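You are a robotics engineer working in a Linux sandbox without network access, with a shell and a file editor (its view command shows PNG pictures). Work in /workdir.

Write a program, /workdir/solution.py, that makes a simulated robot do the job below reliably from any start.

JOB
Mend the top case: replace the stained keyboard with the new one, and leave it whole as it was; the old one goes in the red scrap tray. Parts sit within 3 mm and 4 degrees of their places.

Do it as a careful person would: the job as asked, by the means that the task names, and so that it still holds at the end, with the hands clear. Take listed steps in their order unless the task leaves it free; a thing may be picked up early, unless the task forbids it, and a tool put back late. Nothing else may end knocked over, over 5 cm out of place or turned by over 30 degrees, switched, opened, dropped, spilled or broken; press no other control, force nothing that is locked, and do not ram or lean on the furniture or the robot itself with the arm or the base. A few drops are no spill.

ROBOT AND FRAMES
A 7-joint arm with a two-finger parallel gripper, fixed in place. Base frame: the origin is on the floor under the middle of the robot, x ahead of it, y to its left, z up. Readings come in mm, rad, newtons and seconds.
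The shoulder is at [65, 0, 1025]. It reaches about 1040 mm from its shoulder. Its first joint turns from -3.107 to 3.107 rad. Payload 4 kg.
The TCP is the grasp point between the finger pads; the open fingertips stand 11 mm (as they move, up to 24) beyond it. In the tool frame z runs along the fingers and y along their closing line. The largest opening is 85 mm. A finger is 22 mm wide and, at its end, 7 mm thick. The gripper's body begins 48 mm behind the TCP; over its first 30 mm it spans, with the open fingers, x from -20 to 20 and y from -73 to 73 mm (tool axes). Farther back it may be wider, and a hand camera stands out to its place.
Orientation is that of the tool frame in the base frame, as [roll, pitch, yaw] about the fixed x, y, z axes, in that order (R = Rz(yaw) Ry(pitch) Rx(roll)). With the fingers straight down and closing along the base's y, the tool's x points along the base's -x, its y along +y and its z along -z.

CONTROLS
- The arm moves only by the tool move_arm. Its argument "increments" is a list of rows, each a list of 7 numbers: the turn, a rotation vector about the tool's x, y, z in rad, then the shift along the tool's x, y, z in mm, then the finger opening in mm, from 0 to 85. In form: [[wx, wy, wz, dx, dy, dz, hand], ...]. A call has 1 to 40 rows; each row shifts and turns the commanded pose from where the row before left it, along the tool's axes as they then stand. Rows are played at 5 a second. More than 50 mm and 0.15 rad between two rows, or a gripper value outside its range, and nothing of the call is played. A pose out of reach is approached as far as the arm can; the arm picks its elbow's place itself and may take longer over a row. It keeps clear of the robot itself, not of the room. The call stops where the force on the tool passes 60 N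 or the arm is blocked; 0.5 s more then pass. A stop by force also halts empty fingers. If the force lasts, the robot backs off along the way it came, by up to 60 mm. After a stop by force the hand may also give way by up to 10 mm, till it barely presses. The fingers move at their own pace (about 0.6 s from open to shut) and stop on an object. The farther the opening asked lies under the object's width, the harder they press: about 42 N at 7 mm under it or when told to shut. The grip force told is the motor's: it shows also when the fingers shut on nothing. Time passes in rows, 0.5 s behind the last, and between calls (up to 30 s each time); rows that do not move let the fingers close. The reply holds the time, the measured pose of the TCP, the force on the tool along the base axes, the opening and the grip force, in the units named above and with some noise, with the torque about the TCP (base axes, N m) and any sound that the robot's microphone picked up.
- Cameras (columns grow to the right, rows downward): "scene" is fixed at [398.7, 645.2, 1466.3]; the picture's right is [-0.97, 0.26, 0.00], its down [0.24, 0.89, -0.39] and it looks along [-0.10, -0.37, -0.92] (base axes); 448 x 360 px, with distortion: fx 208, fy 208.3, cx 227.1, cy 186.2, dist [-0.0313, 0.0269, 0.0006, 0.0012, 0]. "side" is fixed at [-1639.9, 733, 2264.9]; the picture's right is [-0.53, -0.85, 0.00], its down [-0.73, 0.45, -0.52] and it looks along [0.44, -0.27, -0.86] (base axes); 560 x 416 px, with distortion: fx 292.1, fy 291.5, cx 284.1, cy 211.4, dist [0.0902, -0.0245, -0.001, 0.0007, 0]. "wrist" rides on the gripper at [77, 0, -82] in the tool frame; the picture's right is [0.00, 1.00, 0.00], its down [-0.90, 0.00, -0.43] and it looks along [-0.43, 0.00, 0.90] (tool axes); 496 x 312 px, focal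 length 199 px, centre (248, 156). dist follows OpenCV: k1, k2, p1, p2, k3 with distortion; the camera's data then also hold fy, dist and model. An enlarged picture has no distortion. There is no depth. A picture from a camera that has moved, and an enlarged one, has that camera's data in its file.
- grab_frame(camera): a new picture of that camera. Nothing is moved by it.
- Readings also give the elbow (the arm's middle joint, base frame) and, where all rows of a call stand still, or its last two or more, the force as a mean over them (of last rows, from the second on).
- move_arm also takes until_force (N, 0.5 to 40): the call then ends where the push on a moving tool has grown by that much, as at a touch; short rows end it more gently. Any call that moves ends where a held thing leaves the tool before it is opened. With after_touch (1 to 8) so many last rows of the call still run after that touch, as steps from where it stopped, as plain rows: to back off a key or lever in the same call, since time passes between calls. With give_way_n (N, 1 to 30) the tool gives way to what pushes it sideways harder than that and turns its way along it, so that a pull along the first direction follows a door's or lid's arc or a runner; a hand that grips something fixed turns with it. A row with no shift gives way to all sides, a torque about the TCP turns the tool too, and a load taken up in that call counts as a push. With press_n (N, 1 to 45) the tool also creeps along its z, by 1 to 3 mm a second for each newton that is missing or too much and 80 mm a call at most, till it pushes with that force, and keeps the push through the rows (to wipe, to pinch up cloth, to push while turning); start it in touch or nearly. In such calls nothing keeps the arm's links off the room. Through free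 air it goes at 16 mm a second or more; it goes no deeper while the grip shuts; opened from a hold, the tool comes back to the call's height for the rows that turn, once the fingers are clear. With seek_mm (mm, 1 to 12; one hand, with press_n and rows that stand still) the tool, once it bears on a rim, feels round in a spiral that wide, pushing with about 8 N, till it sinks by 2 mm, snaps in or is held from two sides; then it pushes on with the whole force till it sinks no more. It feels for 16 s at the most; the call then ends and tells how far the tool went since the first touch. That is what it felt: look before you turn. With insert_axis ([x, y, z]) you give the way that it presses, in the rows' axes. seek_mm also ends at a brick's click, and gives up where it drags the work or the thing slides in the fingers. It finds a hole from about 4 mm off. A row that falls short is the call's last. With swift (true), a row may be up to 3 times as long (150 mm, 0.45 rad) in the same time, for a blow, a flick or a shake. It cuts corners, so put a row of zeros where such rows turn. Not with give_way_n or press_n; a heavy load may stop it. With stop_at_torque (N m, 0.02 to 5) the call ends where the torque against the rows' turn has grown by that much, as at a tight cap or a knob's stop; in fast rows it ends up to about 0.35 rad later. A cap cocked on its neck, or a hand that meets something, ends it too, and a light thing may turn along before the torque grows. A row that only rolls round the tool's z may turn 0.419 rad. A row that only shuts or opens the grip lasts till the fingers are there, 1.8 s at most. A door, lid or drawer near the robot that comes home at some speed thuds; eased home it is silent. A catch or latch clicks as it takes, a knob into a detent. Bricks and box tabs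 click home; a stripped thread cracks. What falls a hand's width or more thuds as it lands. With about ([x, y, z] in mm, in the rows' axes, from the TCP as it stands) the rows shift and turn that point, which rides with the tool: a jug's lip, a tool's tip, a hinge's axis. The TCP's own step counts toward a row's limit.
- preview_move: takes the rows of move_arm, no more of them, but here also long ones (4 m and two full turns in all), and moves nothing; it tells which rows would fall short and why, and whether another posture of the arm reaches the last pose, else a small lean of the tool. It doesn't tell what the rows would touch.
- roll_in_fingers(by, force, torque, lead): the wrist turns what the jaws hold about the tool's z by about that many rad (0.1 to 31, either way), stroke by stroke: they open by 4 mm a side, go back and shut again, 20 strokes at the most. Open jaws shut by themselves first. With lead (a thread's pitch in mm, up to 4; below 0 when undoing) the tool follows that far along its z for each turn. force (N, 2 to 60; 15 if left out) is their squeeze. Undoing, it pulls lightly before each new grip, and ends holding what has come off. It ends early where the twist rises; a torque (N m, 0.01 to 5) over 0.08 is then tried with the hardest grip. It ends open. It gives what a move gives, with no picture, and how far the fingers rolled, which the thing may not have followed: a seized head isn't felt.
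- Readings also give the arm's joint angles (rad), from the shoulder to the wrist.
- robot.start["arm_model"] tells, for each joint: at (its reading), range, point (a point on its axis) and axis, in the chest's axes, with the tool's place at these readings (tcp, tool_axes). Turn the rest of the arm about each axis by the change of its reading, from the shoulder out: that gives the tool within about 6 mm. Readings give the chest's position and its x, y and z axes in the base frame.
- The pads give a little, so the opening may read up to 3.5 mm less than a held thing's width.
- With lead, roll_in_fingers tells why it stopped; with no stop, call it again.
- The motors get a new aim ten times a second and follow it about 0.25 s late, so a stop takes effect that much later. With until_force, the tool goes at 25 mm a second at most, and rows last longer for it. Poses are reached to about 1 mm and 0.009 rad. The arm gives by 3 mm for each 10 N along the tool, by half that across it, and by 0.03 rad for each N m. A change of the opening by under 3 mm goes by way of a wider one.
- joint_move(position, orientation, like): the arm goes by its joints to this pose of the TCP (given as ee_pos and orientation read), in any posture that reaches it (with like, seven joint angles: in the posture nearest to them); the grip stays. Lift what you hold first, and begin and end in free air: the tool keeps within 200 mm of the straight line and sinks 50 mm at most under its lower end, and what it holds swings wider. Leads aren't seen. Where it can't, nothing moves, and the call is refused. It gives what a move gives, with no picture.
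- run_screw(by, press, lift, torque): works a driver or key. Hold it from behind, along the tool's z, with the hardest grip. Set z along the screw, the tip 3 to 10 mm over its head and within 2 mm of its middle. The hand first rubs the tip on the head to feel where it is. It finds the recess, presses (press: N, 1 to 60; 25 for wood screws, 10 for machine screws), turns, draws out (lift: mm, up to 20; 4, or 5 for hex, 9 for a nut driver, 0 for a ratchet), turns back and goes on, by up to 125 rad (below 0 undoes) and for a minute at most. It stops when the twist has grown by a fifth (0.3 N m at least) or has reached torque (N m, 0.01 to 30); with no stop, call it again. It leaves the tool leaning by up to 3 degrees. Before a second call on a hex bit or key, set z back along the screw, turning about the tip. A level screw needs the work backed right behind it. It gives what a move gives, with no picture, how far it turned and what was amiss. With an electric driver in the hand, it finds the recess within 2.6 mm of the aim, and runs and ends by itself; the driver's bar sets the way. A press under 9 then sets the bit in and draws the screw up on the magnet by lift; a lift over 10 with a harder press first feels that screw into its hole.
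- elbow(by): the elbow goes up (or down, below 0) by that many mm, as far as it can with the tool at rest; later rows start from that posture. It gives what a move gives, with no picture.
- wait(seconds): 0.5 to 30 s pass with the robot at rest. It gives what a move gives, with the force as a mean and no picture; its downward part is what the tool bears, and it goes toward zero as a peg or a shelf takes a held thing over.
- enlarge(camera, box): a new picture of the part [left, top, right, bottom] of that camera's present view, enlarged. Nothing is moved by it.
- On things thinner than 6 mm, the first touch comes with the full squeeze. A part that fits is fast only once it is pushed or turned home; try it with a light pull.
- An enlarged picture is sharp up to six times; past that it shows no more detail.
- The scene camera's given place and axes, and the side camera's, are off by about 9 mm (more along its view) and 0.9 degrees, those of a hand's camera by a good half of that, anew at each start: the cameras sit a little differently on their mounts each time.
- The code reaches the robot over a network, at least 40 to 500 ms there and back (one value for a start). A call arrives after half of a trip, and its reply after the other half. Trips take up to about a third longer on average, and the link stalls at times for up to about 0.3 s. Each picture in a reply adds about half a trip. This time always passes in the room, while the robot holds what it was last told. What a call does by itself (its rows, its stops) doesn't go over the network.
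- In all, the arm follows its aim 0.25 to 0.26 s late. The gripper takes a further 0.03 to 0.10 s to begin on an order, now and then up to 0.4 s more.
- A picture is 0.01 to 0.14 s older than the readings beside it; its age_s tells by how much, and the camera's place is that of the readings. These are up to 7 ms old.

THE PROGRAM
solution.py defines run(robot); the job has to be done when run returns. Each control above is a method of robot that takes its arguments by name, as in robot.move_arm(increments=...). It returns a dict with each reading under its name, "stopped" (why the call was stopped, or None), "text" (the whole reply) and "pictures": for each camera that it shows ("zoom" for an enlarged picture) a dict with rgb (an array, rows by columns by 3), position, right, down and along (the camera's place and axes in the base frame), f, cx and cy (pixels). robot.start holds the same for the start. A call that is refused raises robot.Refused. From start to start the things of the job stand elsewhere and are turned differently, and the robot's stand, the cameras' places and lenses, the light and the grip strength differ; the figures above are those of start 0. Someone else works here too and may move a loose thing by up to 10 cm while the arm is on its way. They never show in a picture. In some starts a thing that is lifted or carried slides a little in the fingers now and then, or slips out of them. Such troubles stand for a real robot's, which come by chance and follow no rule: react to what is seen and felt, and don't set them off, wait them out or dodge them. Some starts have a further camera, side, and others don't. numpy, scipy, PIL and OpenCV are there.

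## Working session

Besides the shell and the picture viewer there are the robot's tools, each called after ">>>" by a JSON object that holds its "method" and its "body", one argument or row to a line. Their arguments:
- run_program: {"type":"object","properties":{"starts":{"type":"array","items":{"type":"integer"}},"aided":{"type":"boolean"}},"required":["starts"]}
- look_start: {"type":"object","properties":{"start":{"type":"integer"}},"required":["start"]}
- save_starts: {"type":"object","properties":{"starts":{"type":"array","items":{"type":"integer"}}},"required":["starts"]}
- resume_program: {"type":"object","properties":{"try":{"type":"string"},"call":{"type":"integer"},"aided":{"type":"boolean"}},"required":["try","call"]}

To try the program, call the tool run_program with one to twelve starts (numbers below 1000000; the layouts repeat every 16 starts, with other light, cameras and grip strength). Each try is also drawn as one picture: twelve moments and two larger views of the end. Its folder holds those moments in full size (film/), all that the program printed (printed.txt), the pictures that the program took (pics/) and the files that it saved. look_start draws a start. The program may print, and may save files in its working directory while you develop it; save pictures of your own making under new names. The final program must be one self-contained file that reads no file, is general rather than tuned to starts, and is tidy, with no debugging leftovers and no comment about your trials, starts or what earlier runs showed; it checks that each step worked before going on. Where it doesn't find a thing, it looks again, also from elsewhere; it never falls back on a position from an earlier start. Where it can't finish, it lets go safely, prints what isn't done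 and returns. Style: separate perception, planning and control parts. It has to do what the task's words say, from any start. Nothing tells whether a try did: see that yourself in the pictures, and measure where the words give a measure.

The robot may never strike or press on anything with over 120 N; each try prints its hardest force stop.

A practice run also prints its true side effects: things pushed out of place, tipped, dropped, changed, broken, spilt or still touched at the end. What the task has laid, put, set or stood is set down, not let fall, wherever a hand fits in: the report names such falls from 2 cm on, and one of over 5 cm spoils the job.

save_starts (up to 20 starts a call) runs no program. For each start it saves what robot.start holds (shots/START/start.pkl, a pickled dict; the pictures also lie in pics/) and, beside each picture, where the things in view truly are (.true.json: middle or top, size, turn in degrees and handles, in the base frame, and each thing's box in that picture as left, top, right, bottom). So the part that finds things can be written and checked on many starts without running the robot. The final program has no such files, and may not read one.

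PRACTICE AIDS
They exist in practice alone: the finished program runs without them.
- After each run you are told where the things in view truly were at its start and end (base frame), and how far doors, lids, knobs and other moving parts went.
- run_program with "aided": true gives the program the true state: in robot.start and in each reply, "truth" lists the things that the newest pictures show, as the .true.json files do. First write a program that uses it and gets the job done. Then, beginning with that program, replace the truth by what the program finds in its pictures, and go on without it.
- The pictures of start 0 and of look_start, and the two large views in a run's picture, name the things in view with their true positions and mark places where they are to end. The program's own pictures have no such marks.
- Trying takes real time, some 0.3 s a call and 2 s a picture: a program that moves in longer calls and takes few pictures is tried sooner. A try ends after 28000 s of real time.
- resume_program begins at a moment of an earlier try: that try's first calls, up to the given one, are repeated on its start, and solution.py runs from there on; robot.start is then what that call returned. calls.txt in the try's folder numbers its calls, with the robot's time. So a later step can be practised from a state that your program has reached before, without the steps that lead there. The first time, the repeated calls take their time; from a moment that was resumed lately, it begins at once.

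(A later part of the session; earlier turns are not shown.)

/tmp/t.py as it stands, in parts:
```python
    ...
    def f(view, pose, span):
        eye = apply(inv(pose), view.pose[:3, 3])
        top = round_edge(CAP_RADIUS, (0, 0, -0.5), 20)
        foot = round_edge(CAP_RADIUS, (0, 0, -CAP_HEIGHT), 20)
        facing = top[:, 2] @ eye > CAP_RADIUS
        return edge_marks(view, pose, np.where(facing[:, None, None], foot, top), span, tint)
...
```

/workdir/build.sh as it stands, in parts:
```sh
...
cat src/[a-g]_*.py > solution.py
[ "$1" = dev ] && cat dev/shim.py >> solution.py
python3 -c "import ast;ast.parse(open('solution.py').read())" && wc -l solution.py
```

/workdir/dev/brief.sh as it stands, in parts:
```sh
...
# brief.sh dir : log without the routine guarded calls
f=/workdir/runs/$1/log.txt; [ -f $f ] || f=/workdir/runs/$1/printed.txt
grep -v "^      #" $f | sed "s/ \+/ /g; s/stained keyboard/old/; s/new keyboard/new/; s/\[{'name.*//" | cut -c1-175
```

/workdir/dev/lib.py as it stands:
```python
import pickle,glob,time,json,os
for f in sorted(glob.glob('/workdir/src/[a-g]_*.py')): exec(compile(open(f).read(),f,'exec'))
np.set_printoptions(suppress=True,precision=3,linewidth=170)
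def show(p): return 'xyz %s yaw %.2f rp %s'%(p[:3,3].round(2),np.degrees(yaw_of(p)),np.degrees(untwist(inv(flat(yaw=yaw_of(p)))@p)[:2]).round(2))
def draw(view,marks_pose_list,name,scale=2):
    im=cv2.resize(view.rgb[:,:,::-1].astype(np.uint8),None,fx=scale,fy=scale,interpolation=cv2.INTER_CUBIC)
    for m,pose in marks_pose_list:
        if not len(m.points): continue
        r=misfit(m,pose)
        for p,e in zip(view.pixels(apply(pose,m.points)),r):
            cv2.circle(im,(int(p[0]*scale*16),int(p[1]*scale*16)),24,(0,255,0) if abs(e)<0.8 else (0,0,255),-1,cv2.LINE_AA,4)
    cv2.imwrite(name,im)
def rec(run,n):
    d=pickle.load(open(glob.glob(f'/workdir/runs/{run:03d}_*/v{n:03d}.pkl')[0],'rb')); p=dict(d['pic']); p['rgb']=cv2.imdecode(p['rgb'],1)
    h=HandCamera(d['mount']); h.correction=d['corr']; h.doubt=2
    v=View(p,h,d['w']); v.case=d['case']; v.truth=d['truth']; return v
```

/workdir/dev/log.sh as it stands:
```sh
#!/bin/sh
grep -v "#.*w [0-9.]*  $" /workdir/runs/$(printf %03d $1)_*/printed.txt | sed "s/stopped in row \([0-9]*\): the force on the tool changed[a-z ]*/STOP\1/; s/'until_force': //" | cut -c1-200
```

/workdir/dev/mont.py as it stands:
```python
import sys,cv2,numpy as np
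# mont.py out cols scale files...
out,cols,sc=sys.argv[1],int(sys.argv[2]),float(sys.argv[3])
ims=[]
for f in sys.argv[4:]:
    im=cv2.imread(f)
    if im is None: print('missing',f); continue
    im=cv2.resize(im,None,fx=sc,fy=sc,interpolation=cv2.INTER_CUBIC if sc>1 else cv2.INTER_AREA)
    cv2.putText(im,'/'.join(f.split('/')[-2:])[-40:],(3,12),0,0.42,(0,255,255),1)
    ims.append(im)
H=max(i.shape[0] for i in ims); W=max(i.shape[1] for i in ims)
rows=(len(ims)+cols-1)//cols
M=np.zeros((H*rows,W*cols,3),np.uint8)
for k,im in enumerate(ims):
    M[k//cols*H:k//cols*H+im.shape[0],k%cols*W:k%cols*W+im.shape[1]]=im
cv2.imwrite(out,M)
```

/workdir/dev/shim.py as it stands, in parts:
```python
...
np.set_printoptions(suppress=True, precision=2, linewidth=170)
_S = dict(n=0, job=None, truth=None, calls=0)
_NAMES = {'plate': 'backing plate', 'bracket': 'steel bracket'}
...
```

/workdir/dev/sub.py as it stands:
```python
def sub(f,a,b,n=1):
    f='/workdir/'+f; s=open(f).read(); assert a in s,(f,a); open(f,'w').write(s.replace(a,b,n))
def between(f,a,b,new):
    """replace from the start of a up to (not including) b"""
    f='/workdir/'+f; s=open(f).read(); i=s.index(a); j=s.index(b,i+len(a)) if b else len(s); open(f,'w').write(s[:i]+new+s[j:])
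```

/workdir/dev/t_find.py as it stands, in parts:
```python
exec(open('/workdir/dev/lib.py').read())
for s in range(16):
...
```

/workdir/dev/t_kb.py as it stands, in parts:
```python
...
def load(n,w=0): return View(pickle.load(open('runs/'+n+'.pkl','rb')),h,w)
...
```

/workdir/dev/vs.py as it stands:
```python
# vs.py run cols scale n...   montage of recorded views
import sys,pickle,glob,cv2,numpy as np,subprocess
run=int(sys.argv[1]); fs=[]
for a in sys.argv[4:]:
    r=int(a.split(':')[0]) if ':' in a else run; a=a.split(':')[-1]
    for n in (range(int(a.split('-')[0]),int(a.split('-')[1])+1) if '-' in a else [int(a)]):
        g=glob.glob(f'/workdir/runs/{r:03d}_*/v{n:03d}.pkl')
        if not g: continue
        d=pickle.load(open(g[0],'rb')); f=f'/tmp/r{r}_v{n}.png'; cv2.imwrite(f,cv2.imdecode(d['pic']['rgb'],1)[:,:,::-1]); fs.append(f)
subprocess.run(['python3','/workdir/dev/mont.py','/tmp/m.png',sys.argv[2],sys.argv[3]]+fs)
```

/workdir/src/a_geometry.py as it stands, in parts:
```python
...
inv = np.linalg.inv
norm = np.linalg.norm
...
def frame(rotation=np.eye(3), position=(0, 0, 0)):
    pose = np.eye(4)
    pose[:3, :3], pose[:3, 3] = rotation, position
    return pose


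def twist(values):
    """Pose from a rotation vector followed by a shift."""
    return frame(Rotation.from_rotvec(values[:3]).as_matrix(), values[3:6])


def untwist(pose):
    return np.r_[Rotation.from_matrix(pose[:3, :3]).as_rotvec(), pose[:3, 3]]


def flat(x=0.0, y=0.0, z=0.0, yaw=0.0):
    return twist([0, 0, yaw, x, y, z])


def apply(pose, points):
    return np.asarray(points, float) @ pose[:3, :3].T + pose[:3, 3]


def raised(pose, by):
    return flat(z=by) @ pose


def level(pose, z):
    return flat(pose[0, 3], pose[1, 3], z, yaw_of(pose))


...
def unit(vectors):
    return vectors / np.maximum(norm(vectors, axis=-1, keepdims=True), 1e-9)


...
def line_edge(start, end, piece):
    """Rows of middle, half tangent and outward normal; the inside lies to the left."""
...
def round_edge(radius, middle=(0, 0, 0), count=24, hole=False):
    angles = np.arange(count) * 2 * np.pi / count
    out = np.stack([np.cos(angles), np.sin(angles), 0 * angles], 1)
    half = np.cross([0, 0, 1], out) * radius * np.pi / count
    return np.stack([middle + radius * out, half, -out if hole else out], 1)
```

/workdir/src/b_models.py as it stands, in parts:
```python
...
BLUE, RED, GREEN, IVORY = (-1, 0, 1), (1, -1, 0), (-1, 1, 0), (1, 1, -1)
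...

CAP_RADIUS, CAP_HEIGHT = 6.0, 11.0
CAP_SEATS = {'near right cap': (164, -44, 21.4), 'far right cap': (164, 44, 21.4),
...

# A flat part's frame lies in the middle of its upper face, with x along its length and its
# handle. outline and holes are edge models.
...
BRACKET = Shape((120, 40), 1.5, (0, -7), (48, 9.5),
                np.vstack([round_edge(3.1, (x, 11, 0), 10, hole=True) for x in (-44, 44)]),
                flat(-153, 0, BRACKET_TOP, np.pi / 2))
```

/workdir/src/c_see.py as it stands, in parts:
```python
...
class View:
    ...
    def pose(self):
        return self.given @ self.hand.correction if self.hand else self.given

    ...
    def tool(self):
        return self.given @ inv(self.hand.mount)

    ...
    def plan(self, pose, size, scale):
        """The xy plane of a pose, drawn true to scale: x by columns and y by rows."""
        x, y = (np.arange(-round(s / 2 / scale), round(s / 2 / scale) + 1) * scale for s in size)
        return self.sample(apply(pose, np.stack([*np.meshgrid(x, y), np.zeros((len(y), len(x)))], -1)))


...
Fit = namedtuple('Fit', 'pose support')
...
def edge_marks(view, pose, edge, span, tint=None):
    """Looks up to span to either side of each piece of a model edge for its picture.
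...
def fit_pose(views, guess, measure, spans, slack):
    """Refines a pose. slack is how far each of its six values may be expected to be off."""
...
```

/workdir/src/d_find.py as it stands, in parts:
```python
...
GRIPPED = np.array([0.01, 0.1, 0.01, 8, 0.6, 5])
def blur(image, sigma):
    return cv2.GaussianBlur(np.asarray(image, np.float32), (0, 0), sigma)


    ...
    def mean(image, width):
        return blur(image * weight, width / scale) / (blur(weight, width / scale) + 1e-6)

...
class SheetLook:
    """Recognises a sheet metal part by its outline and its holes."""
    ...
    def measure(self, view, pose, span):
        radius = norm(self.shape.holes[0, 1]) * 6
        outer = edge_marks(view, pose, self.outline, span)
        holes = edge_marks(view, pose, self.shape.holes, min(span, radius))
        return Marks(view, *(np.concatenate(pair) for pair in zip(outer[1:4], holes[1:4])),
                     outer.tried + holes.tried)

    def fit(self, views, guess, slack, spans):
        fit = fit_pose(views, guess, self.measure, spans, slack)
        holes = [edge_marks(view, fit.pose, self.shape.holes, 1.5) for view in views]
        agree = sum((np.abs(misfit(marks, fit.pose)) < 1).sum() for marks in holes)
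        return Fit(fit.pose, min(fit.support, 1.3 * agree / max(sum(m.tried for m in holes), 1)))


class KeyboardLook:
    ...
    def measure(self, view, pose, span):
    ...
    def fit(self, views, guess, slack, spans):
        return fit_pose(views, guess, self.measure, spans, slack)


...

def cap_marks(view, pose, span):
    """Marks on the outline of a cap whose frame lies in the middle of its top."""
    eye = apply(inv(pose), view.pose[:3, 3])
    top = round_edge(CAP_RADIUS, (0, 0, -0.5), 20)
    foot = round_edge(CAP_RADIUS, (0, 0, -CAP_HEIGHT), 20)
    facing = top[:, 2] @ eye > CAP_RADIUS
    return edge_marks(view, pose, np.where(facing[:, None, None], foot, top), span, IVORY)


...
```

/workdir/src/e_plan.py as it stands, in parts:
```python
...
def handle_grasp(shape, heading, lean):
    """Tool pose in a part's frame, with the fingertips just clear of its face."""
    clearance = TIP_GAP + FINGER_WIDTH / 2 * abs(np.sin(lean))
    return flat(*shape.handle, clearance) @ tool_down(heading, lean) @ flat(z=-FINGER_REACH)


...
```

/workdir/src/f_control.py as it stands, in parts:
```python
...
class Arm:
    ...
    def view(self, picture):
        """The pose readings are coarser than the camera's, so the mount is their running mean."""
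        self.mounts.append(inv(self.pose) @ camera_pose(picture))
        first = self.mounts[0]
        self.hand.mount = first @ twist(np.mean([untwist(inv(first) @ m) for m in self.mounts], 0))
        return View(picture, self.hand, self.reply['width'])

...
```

View /workdir/runs/015_start5/film.png

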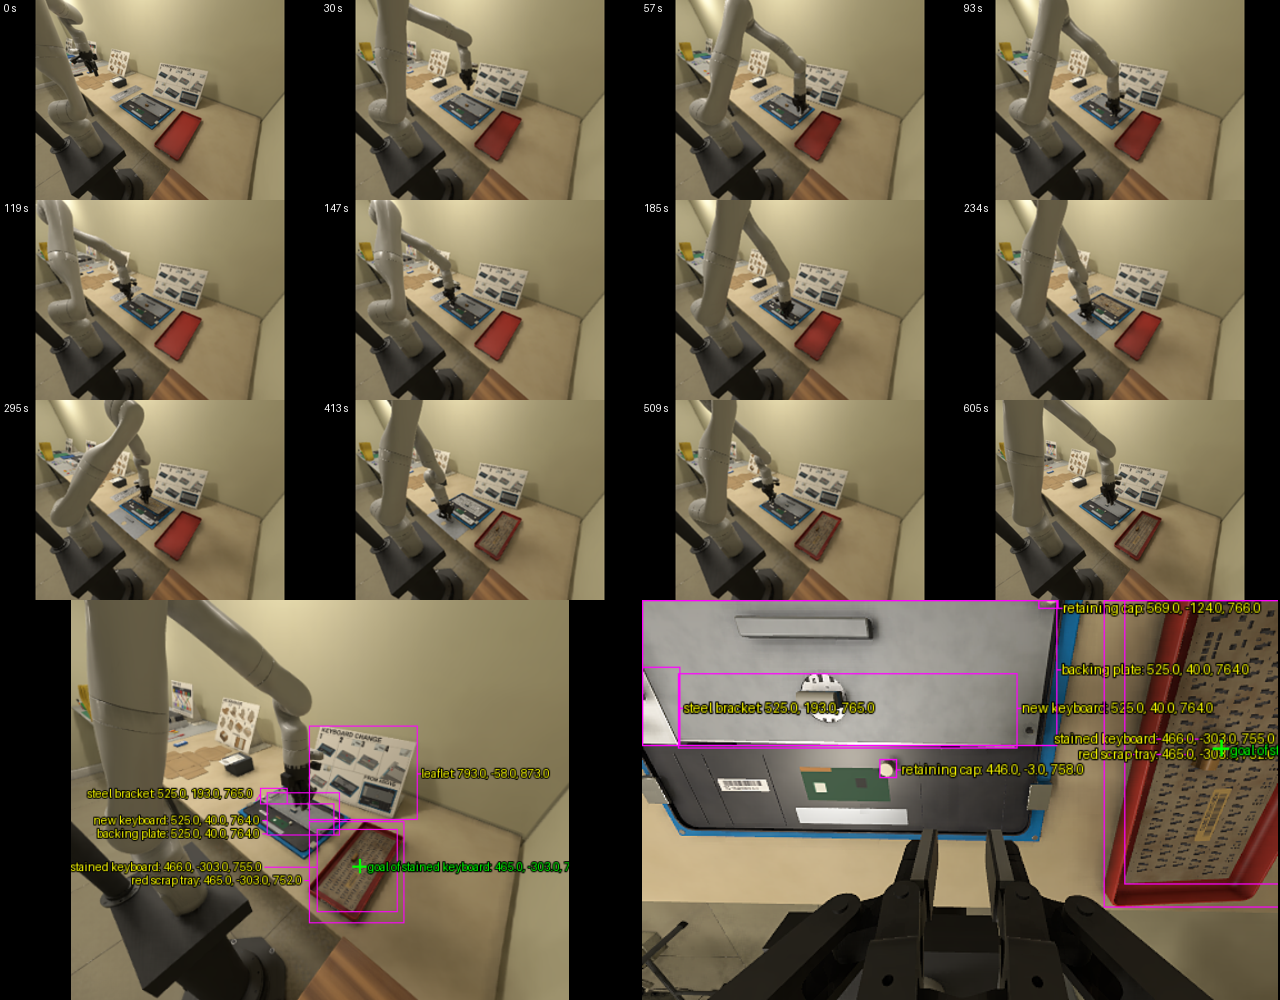

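```bash
cd /workdir && cat > /tmp/e.py <<'EOF'
exec(open('/workdir/dev/sub.py').read())
sub('dev/lib.py',"glob.glob(f'/workdir/runs/{run:03d}_*/v{n:03d}.pkl')[0]","glob.glob(rundir(run)+f'/v{n:03d}.pkl')[0]")
sub('dev/lib.py',"def rec(run,n):","def rundir(run):\n    r,_,s=str(run).partition('s'); return f'/workdir/runs/{int(r):03d}_start{s or \"*\"}'\ndef rec(run,n):")
open('/workdir/dev/vs.py','w').write('''# vs.py run cols scale n...   montage of recorded views; run like 15s3
import sys,pickle,glob,cv2,numpy as np,subprocess
run=sys.argv[1]; fs=[]
for a in sys.argv[4:]:
    r=a.split(':')[0] if ':' in a else run; a=a.split(':')[-1]
    k,_,s=r.partition('s')
    for n in (range(int(a.split('-')[0]),int(a.split('-')[1])+1) if '-' in a else [int(a)]):
        g=glob.glob(f'/workdir/runs/{int(k):03d}_start{s or "*"}/v{n:03d}.pkl')
        if not g: continue
        d=pickle.load(open(g[0],'rb')); f=f'/tmp/{r}_v{n}.png'; cv2.imwrite(f,cv2.imdecode(d['pic']['rgb'],1)[:,:,::-1]); fs.append(f)
subprocess.run(['python3','/workdir/dev/mont.py','/tmp/m.png',sys.argv[2],sys.argv[3]]+fs)
''')
# quiet shim: log to a file
sub('dev/shim.py',"_S = dict(","""import builtins as _bi
_LOG = open('log.txt', 'w')
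def print(*a, **k):
    _bi.print(*a, file=_LOG, flush=True)
    if not str(a[0]).startswith(' '): _bi.print(*a)
_S = dict(""")
sub('dev/log.sh',"$(printf %03d $1)_*/printed.txt","$1/log.txt")
EOF
python3 /tmp/e.py; python3 - <<'EOF'
exec(open('/workdir/dev/lib.py').read())
last=None
for n in range(20,70):
    v=rec('15s5',n)
    c=[apply(inv(v.case),t['centre']).round().tolist() for t in v.truth if 'cap' in t['name']]
    c=[x for x in c if x[1]<-60 and x[0]>0]
    if c and c!=last: print(n,c); last=c
look=SheetLook(BRACKET)
for n in (25,26,72):
    v=rec('15s3',n); g=v.tool@inv(handle_grasp(BRACKET,0,0)); f=look.fit([v],g,GRIPPED,(6,3,1.5)); print(untwist(inv(g)@f.pose),f.support)
    draw(v,[(look.measure(v,f.pose,1.5),f.pose)],f'/tmp/b{n}.png',4)
    im=cv2.imread(f'/tmp/b{n}.png'); cv2.imwrite(f'/tmp/b{n}.png',im[200:1150,700:1300])
EOF
python3 dev/mont.py /tmp/m.png 3 0.85 /tmp/b25.png /tmp/b26.png /tmp/b72.png; grep -n -B6 -A12 "slipped" runs/015_start4/printed.txt | cut -c1-200
```

```text
21 [[108.0, -82.0, 8.0]]
22 [[43.0, -79.0, 8.0], [146.0, -80.0, 8.0]]
24 [[43.0, -79.0, 8.0]]
26 [[43.0, -79.0, 8.0], [146.0, -80.0, 8.0]]
29 [[43.0, -79.0, 8.0]]
32 [[43.0, -79.0, 8.0], [146.0, -80.0, 8.0]]
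36 [[146.0, -80.0, 8.0]]
37 [[43.0, -79.0, 8.0]]
42 [[146.0, -80.0, 8.0]]
43 [[43.0, -79.0, 8.0]]
44 [[146.0, -80.0, 8.0]]
52 [[43.0, -79.0, 8.0]]
53 [[43.0, -79.0, 8.0], [146.0, -80.0, 8.0]]
55 [[43.0, -79.0, 8.0]]
59 [[43.0, -79.0, 8.0], [146.0, -80.0, 8.0]]
61 [[43.0, -79.0, 8.0]]
62 [[43.0, -79.0, 8.0], [146.0, -80.0, 8.0]]
64 [[43.0, -79.0, 8.0]]
68 [[146.0, -80.0, 8.0]]
[ 0.     0.002  0.    -0.193  0.126  0.371] 1.0
[ 0.001  0.024  0.003 -0.662 -0.09   1.566] 0.7777777777777778
[ 0.     0.035  0.002 -0.24  -0.079  1.549] 0.7777777777777778
44-      #136 t204 {'press_n': 3.0} tip [ 0.03 24.25  9.8 ] F [-0.49, -0.65, 2.69] w 28.1  
45-      #141 t210 {'until_force': 15} tip [ 0.03 24.25 22.1 ] F [-0.5, 0.4, -0.6] w 12.0  
46-      #142 t212 {'until_force': 15} tip [ 0.6  23.97 33.2 ] F [0.0, 0.5, -0.3] w 9.8  
47-  v28 pick plate True [0.  0.  9.8] y-0.00 rp[0. 0.]
48-  v29 gauge plate False sup 0.23 handle [ 0.   0.  25.5] x [-1000.     0.     0.] y [   0. 1000.    0.] | true-est xy [-0.6 -0.4] yaw -0.1 tilt 0 z [758.0, 770.0]
49-      #144 t213 {} tip [ 0.6  23.69 32.7 ] F [-0.3, -0.8, 0.6] w 0.0 stopped in row 1: the held thing left the tool; the commande 
50:The plate has slipped out of the fingers.
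51-  v30 recognise 0.86 [-0.   -0.43  9.88] y-0.63 rp[-0.32 -0.05]
52-  located plate [-0.   -0.43  9.88] y-0.63 rp[-0.32 -0.05] | true-est xy [ 0.1 -0.5] yaw 0.6 tilt 0 z [758.0, 770.0]
53-  grasp (array([ 0.,  0., -1.]), array([-1.,  0.,  0.]), '[   0.  -224.    -8.5] y-0.00 rp[0. 0.]')
54-      #153 t244 {'until_force': 4} tip [ 0.88 23.28 16.6 ] F [0.0, 0.0, -0.4] w 28.0  
55-      #154 t246 {'until_force': 3.0} tip [-0.68 22.58  9.6 ] F [-0.8, -0.7, 0.3] w 28.0 stopped in row 8: the force on the tool changed by as much a 
56-      #155 t247 {'press_n': 3.0} tip [-1.01 22.25  9.6 ] F [-0.52, -0.89, 2.49] w 28.0  
57-      #160 t254 {'until_force': 15} tip [-1.62 24.23 22.8 ] F [-0.2, -0.5, -0.9] w 12.0  
58-      #161 t255 {'until_force': 15} tip [-2.18 23.66 33.7 ] F [-0.3, 0.6, -0.8] w 12.0  
59-  v31 pick plate True [-0.8  -0.2   9.74] y0.05 rp[-0.33 -0.06]
60-  v32 gauge plate True sup 0.92 handle [-0.02 -0.04 25.24] x [-1000.     1.     2.] y [   1. 1000.   -9.] | true-est xy [ 0.6 -0.1] yaw -0.1 tilt 0 z [781.0, 792.0]
61-  v33 gauge plate True sup 0.95 handle [ 0.06 -0.08 25.17] x [-1000.     1.     3.] y [   1. 1000.  -12.] | true-est xy [0.7 0.4] yaw -0.1 tilt 0 z [780.0, 794.0]
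62-  v34 gauge plate True sup 0.97 handle [ 0.2   0.09 24.83] x [-1000.     4.    -8.] y [   4. 1000.  -12.] | true-est xy [ 0.4 -0.2] yaw -0.1 tilt 0 z [781.0, 794.0]
```

View /tmp/m.png

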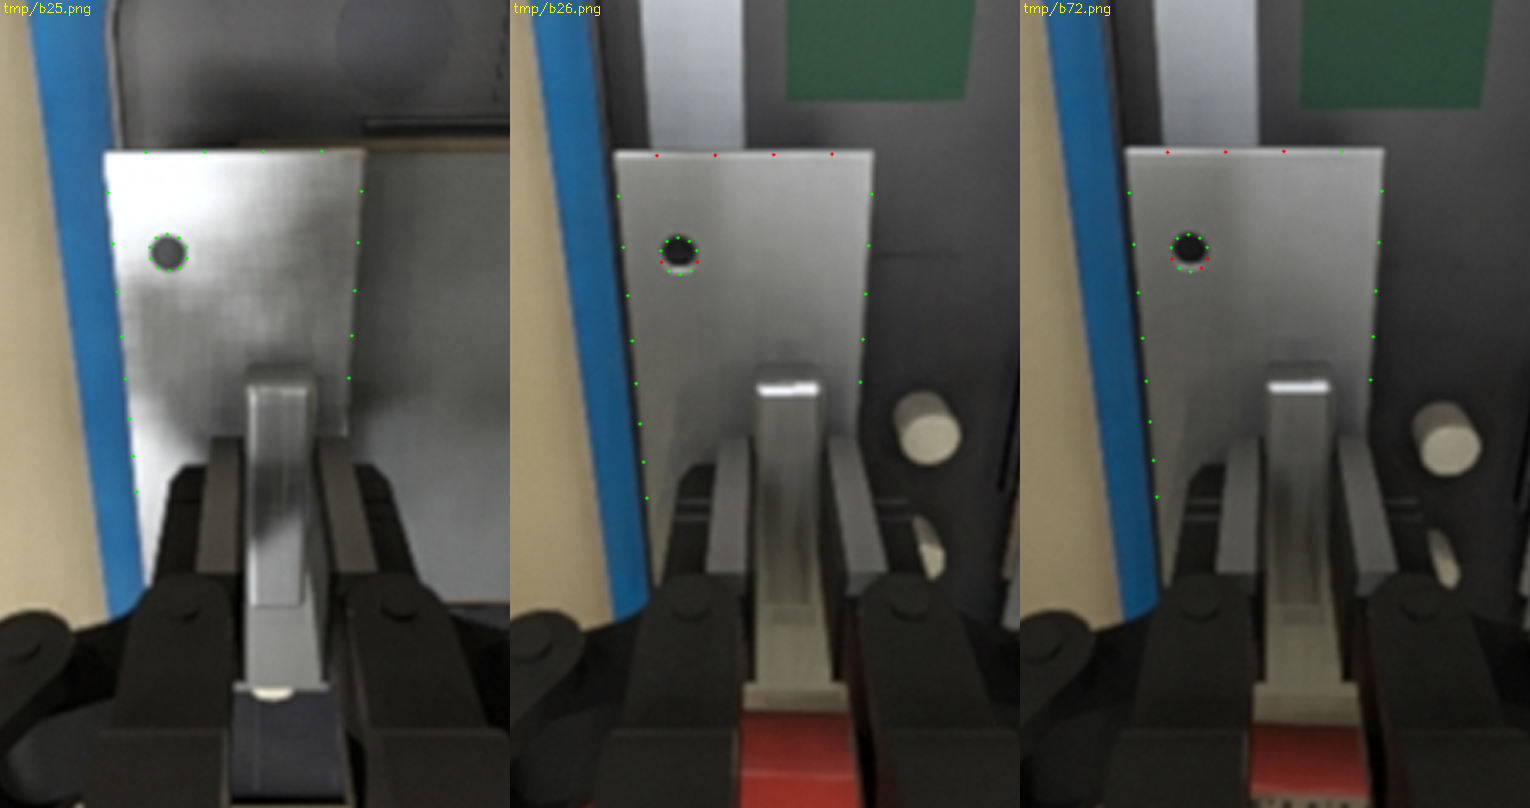

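```bash
cd /workdir && head -12 dev/shim.py && python3 dev/vs.py 15s5 3 1.05 27 32 53 59 62 65
```

```text
# ---- development shim (not part of the final program)
import pickle as _pk, functools as _ft, time as _tm, traceback as _tb
np.set_printoptions(suppress=True, precision=2, linewidth=170)
import builtins as _bi
_LOG = open('log.txt', 'w')
def print(*a, **k):
    _bi.print(*a, file=_LOG, flush=True)
    if not str(a[0]).startswith(' '): _bi.print(*a)
_S = dict(n=0, job=None, truth=None, calls=0)
_NAMES = {'plate': 'backing plate', 'bracket': 'steel bracket'}
```

View /tmp/m.png

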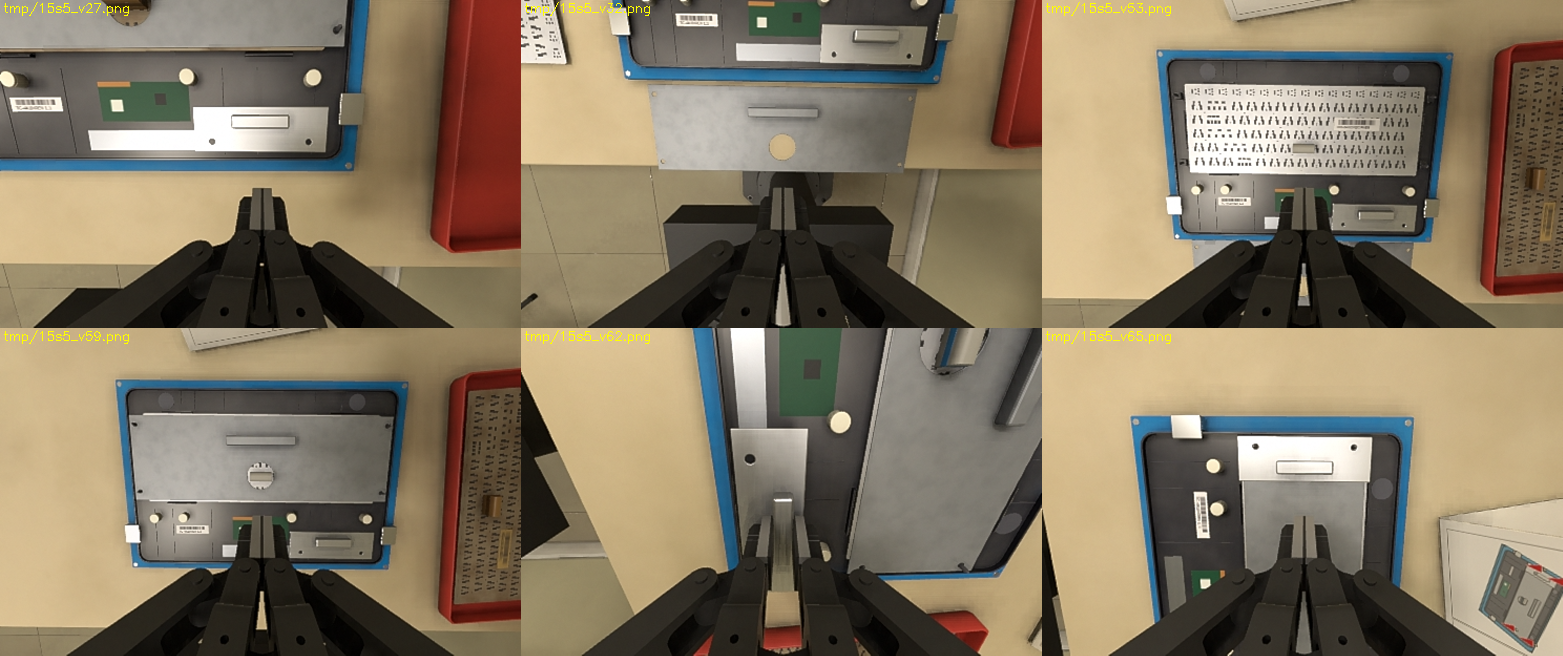

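```bash
cd /workdir && cat > /tmp/e.py <<'EOF'
exec(open('/workdir/dev/sub.py').read())
between('src/b_models.py',"CAP_RADIUS, CAP_HEIGHT =","# A flat part's frame",'''# A cap's frame is level and lies in its middle. The x of a lying cap runs along its axis.
CAP_RADIUS, CAP_HEIGHT = 6.0, 11.0
CAP_SEATS = {'near right cap': (164, -44, 15.9), 'far right cap': (164, 44, 15.9),
             'far left cap': (-164, 44, 17.5), 'near left cap': (-164, -44, 17.5)}
UPRIGHT, LYING_DOWN, UPSIDE_DOWN = 'upright', 'lying down', 'upside down'
WALL_SIZE, WALL_MIDDLE = (356, 236), (0, -30, 0)

''')
between('src/d_find.py',"def cap_marks(",None,'''def cap_outline(eye):
    """Edge model of an upright cap as it is seen from a point of its own frame."""
    half = CAP_HEIGHT / 2 - 0.25
    pieces = []
    for end in (1, -1):
        rim = round_edge(CAP_RADIUS, (0, 0, end * half - 0.25), 20)
        pieces.append(rim[(rim[:, 2] @ eye > CAP_RADIUS) != (end * eye[2] > half)])
    aside = norm(eye[:2])
    if aside > 0.4 * abs(eye[2]):
        for sign in (1, -1):
            angle = np.arctan2(eye[1], eye[0]) + sign * np.arccos(CAP_RADIUS / aside)
            x, y = CAP_RADIUS * np.cos(angle), CAP_RADIUS * np.sin(angle)
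            pieces.append(line_edge((x, y, -half), (x, y, half), 3 * norm(eye) / aside))
    edge = np.vstack(pieces)
    outward = unit(np.cross(edge[:, 0] - eye, edge[:, 1]))
    edge[:, 2] = outward * np.sign(np.sum(outward * edge[:, 0], 1, keepdims=True))
    return edge


def fit_cap(views, guess, stance=UPRIGHT, height_slack=0.2, tint=IVORY):
    lying = stance == LYING_DOWN
    body = twist([0, np.pi / 2 * lying, 0, 0, 0, 0])

    def measure(view, pose, span):
        edge = cap_outline(apply(inv(pose @ body), view.pose[:3, 3]))
        return edge_marks(view, pose, edge @ body[:3, :3].T, span, tint)

    slack = np.array([1e-3, 1e-3, 0.5 if lying else 1e-3, 5, 5, height_slack])
    fit = fit_pose(views, guess, measure, (4, 2, 0.8), slack)
    return Fit(level(fit.pose, fit.pose[2, 3]), fit.support)


def identify_cap(views, guess):
    """Fit and stance of a cap of which no more than the rough place is known."""
    trials = [(UPRIGHT, 0)] + [(LYING_DOWN, yaw) for yaw in np.arange(6) * np.pi / 6]
    fit, stance = max(((fit_cap(views, guess @ flat(yaw=yaw), stance, 6, tint), stance)
                       for stance, yaw in trials for tint in (IVORY, None)),
                      key=lambda found: found[0].support)
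    if stance == UPRIGHT:
        top = views[-1].plan(raised(fit.pose, CAP_HEIGHT / 2), (7, 7), 0.5)[0].mean(2)
        if top[5:10, 5:10].mean() < 0.8 * np.median(top[[0, -1]]):
            stance = UPSIDE_DOWN
    return fit, stance


def cap_candidates(view, plane, extent):
    """Places in a plane that look like a cap, the likeliest first."""
    colours, shown = view.plan(plane, extent, 1)
    reach = int(CAP_RADIUS) + 3
    offsets = np.stack(np.meshgrid(*[np.arange(-reach, reach + 1)] * 2), -1)
    inside = blur(colours, 2.5)
    red, green, blue = np.moveaxis(inside, 2, 0)
    pale = (red > 0.98 * blue) & (green > 0.75 * red) & (red > 0.85 * green) & (green > 70)
    contrasts = []
    for angle in np.arange(12) * np.pi / 6:
        beside = norm(offsets - (reach - 0.5) * np.array([np.cos(angle), np.sin(angle)]), axis=2) < 1.6
        around = cv2.filter2D(colours, -1, np.float32(beside / beside.sum()))
        contrasts.append(np.log((inside + 20) / (np.maximum(around, 0) + 20)))
    contrasts = np.array(contrasts)
    change = np.minimum(norm(contrasts, axis=3), 0.4)
    score = np.sort(change, 0)[:8].mean(0) * pale * (contrasts.mean((0, 3)) > 0)
    score *= ndimage.binary_erosion(shown, iterations=4)
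    rows, columns = np.nonzero((score == ndimage.maximum_filter(score, 13)) & (score > 0.12))
    order = np.argsort(-score[rows, columns])
    return [plane @ flat(columns[i] - (score.shape[1] - 1) / 2, rows[i] - (score.shape[0] - 1) / 2)
            for i in order]
''')
EOF
python3 /tmp/e.py; cat > /tmp/t.py <<'EOF'
exec(open('/workdir/dev/lib.py').read())
for run,n in (('15s5',27),('15s5',53),('15s5',59),('15s5',65),('15s3',37),('15s2',27),('15s0',27),('15s1',27),('15s4',27)):
    v=rec(run,n); t=time.time()
    c=cap_candidates(v,v.case@flat(0,-60,12),(420,300))
    tr=[np.array(t['centre']) for t in v.truth if 'cap' in t['name']]
    print(run,n,len(tr),'%.1fs'%(time.time()-t),[(('*' if any(norm(x[:2]-p[:2,3])<6 for x in tr) else '')+'%d,%d'%tuple((inv(v.case)@p)[:2,3])) for p in c][:12])
pins=list(CAP_SEATS.values())
for n,p in [(20+2*i, flat(*pins[i])) for i in range(4)]+[(66+2*i, flat(x,-82,8.5)) for i,x in enumerate((-108,-146,146,108))]:
    v=rec(12,n); cap=v.case@p; f=fit_cap([v],cap); t=time.time(); g,s=identify_cap([v],cap@flat(1,1,2))
    print(n,(inv(cap)@f.pose)[:3,3].round(2),f.support,'|',(inv(cap)@g.pose)[:3,3].round(2),g.support,s,'%.1f'%(time.time()-t))
v=rec('15s5',27)
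for x,y in ((146,-80),(43,-79),(108,-82),(-108,-82),(-28,-105),(-105,-100)):
    cap=v.case@flat(x,y,8.5); f=fit_cap([v],cap); print(x,y,(inv(cap)@f.pose)[:3,3].round(2),f.support)
col,_=v.plan(v.case@flat(100,-100,7),(200,160),0.25); cv2.imwrite('/tmp/m.png',col[::-1,:,::-1])
EOF
python3 /tmp/t.py
```

```text
15s5 27 4 0.4s ['*41,-79', '*42,-80', '*43,-80', '139,-80', '*140,-80', '*141,-80', '*145,-80', '*146,-80', '*147,-80', '*148,-80', '*151,-80', '152,-80']
15s5 53 4 0.3s ['*-147,-83', '*-146,-83', '48,-83', '49,-83', '*142,-83', '*147,-83', '152,-83', '154,-83', '*40,-84', '*45,-84', '46,-84', '50,-84']
15s5 59 4 0.3s ['*43,-74', '152,-76', '*150,-76', '*144,-76', '140,-76', '139,-76', '138,-76', '49,-76', '*38,-76', '103,-59', '*40,-74', '36,-74']
15s5 65 2 0.3s ['*-150,-77', '-150,-76', '-101,-77', '*-104,-77', '*-109,-77', '-113,-77', '-114,-77', '*-146,-77', '*-149,-77', '-112,-76', '-100,-78', '-101,-78']
15s3 37 4 0.3s ['160,-139', '159,-141', '160,-140', '160,-141', '159,-140', '-21,-103', '-20,-103', '-19,-103', '-20,-102', '-18,-103', '-14,-105', '158,-104']
15s2 27 4 0.3s ['160,-140', '157,-140', '159,-141', '159,-140', '158,-140', '159,-139', '158,-141', '-18,-103', '-17,-102', '-66,-107', '159,-105', '46,-105']
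15s0 27 4 0.3s ['160,-141', '159,-141', '159,-142', '160,-142', '-19,-104', '-20,-104', '-18,-104', '-17,-104', '-17,-103', '-21,-107', '160,-107', '-18,-107']
15s1 27 4 0.4s ['157,-141', '159,-106', '46,-104', '158,-104', '159,-105', '47,-106', '-17,-106', '46,-106', '-71,-107', '-20,-103', '-19,-104', '54,-104']
15s4 27 4 0.3s ['168,-44', '168,-45', '159,-141', '153,-58', '-17,-102', '-12,-102', '150,-76', '152,-76', '103,-75', '106,-75', '109,-75', '110,-75']
20 [ 0.22 -0.2   0.04] 0.7916666666666666 | [0.15 1.27 2.64] 0.9166666666666666 upright 1.2
22 [ 0.22 -0.32  0.05] 0.875 | [0.14 1.02 2.44] 0.9583333333333334 upright 0.9
24 [ 0.34 -0.46 -0.  ] 0.7916666666666666 | [ 0.06 -2.2  -2.52] 0.7916666666666666 upright 0.9
26 [-0.06 -0.67 -0.01] 0.375 | [-2.01  3.21 12.04] 0.5 lying down 0.9
66 [-0.38  1.57  0.03] 0.8333333333333334 | [-0.41  2.76  2.05] 0.9583333333333334 upright 1.0
68 [-0.83 -0.18  0.03] 0.8333333333333334 | [-0.84  0.91  1.89] 0.9166666666666666 upright 1.1
70 [-0.88  0.31  0.04] 0.875 | [-0.9   1.53  2.17] 1.0 upright 1.0
72 [ 0.28 -0.13  0.04] 0.8333333333333334 | [0.26 0.9  1.78] 0.9583333333333334 upright 1.0
146 -80 [ 0.26 -0.06  0.02] 0.9
43 -79 [-0.89  0.04  0.  ] 0.5
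108 -82 [0. 0. 0.] 0.0
-108 -82 [-0.86  0.    0.  ] 0.3888888888888889
-28 -105 [ 1.74  3.01 -0.  ] 0.2916666666666667
-105 -100 [ 1.14 -0.29 -0.  ] 0.7692307692307693[ WARN:0@12.411] global loadsave.cpp:1063 imwrite_ Unsupported depth image for selected encoder is fallbacked to CV_8U.
```

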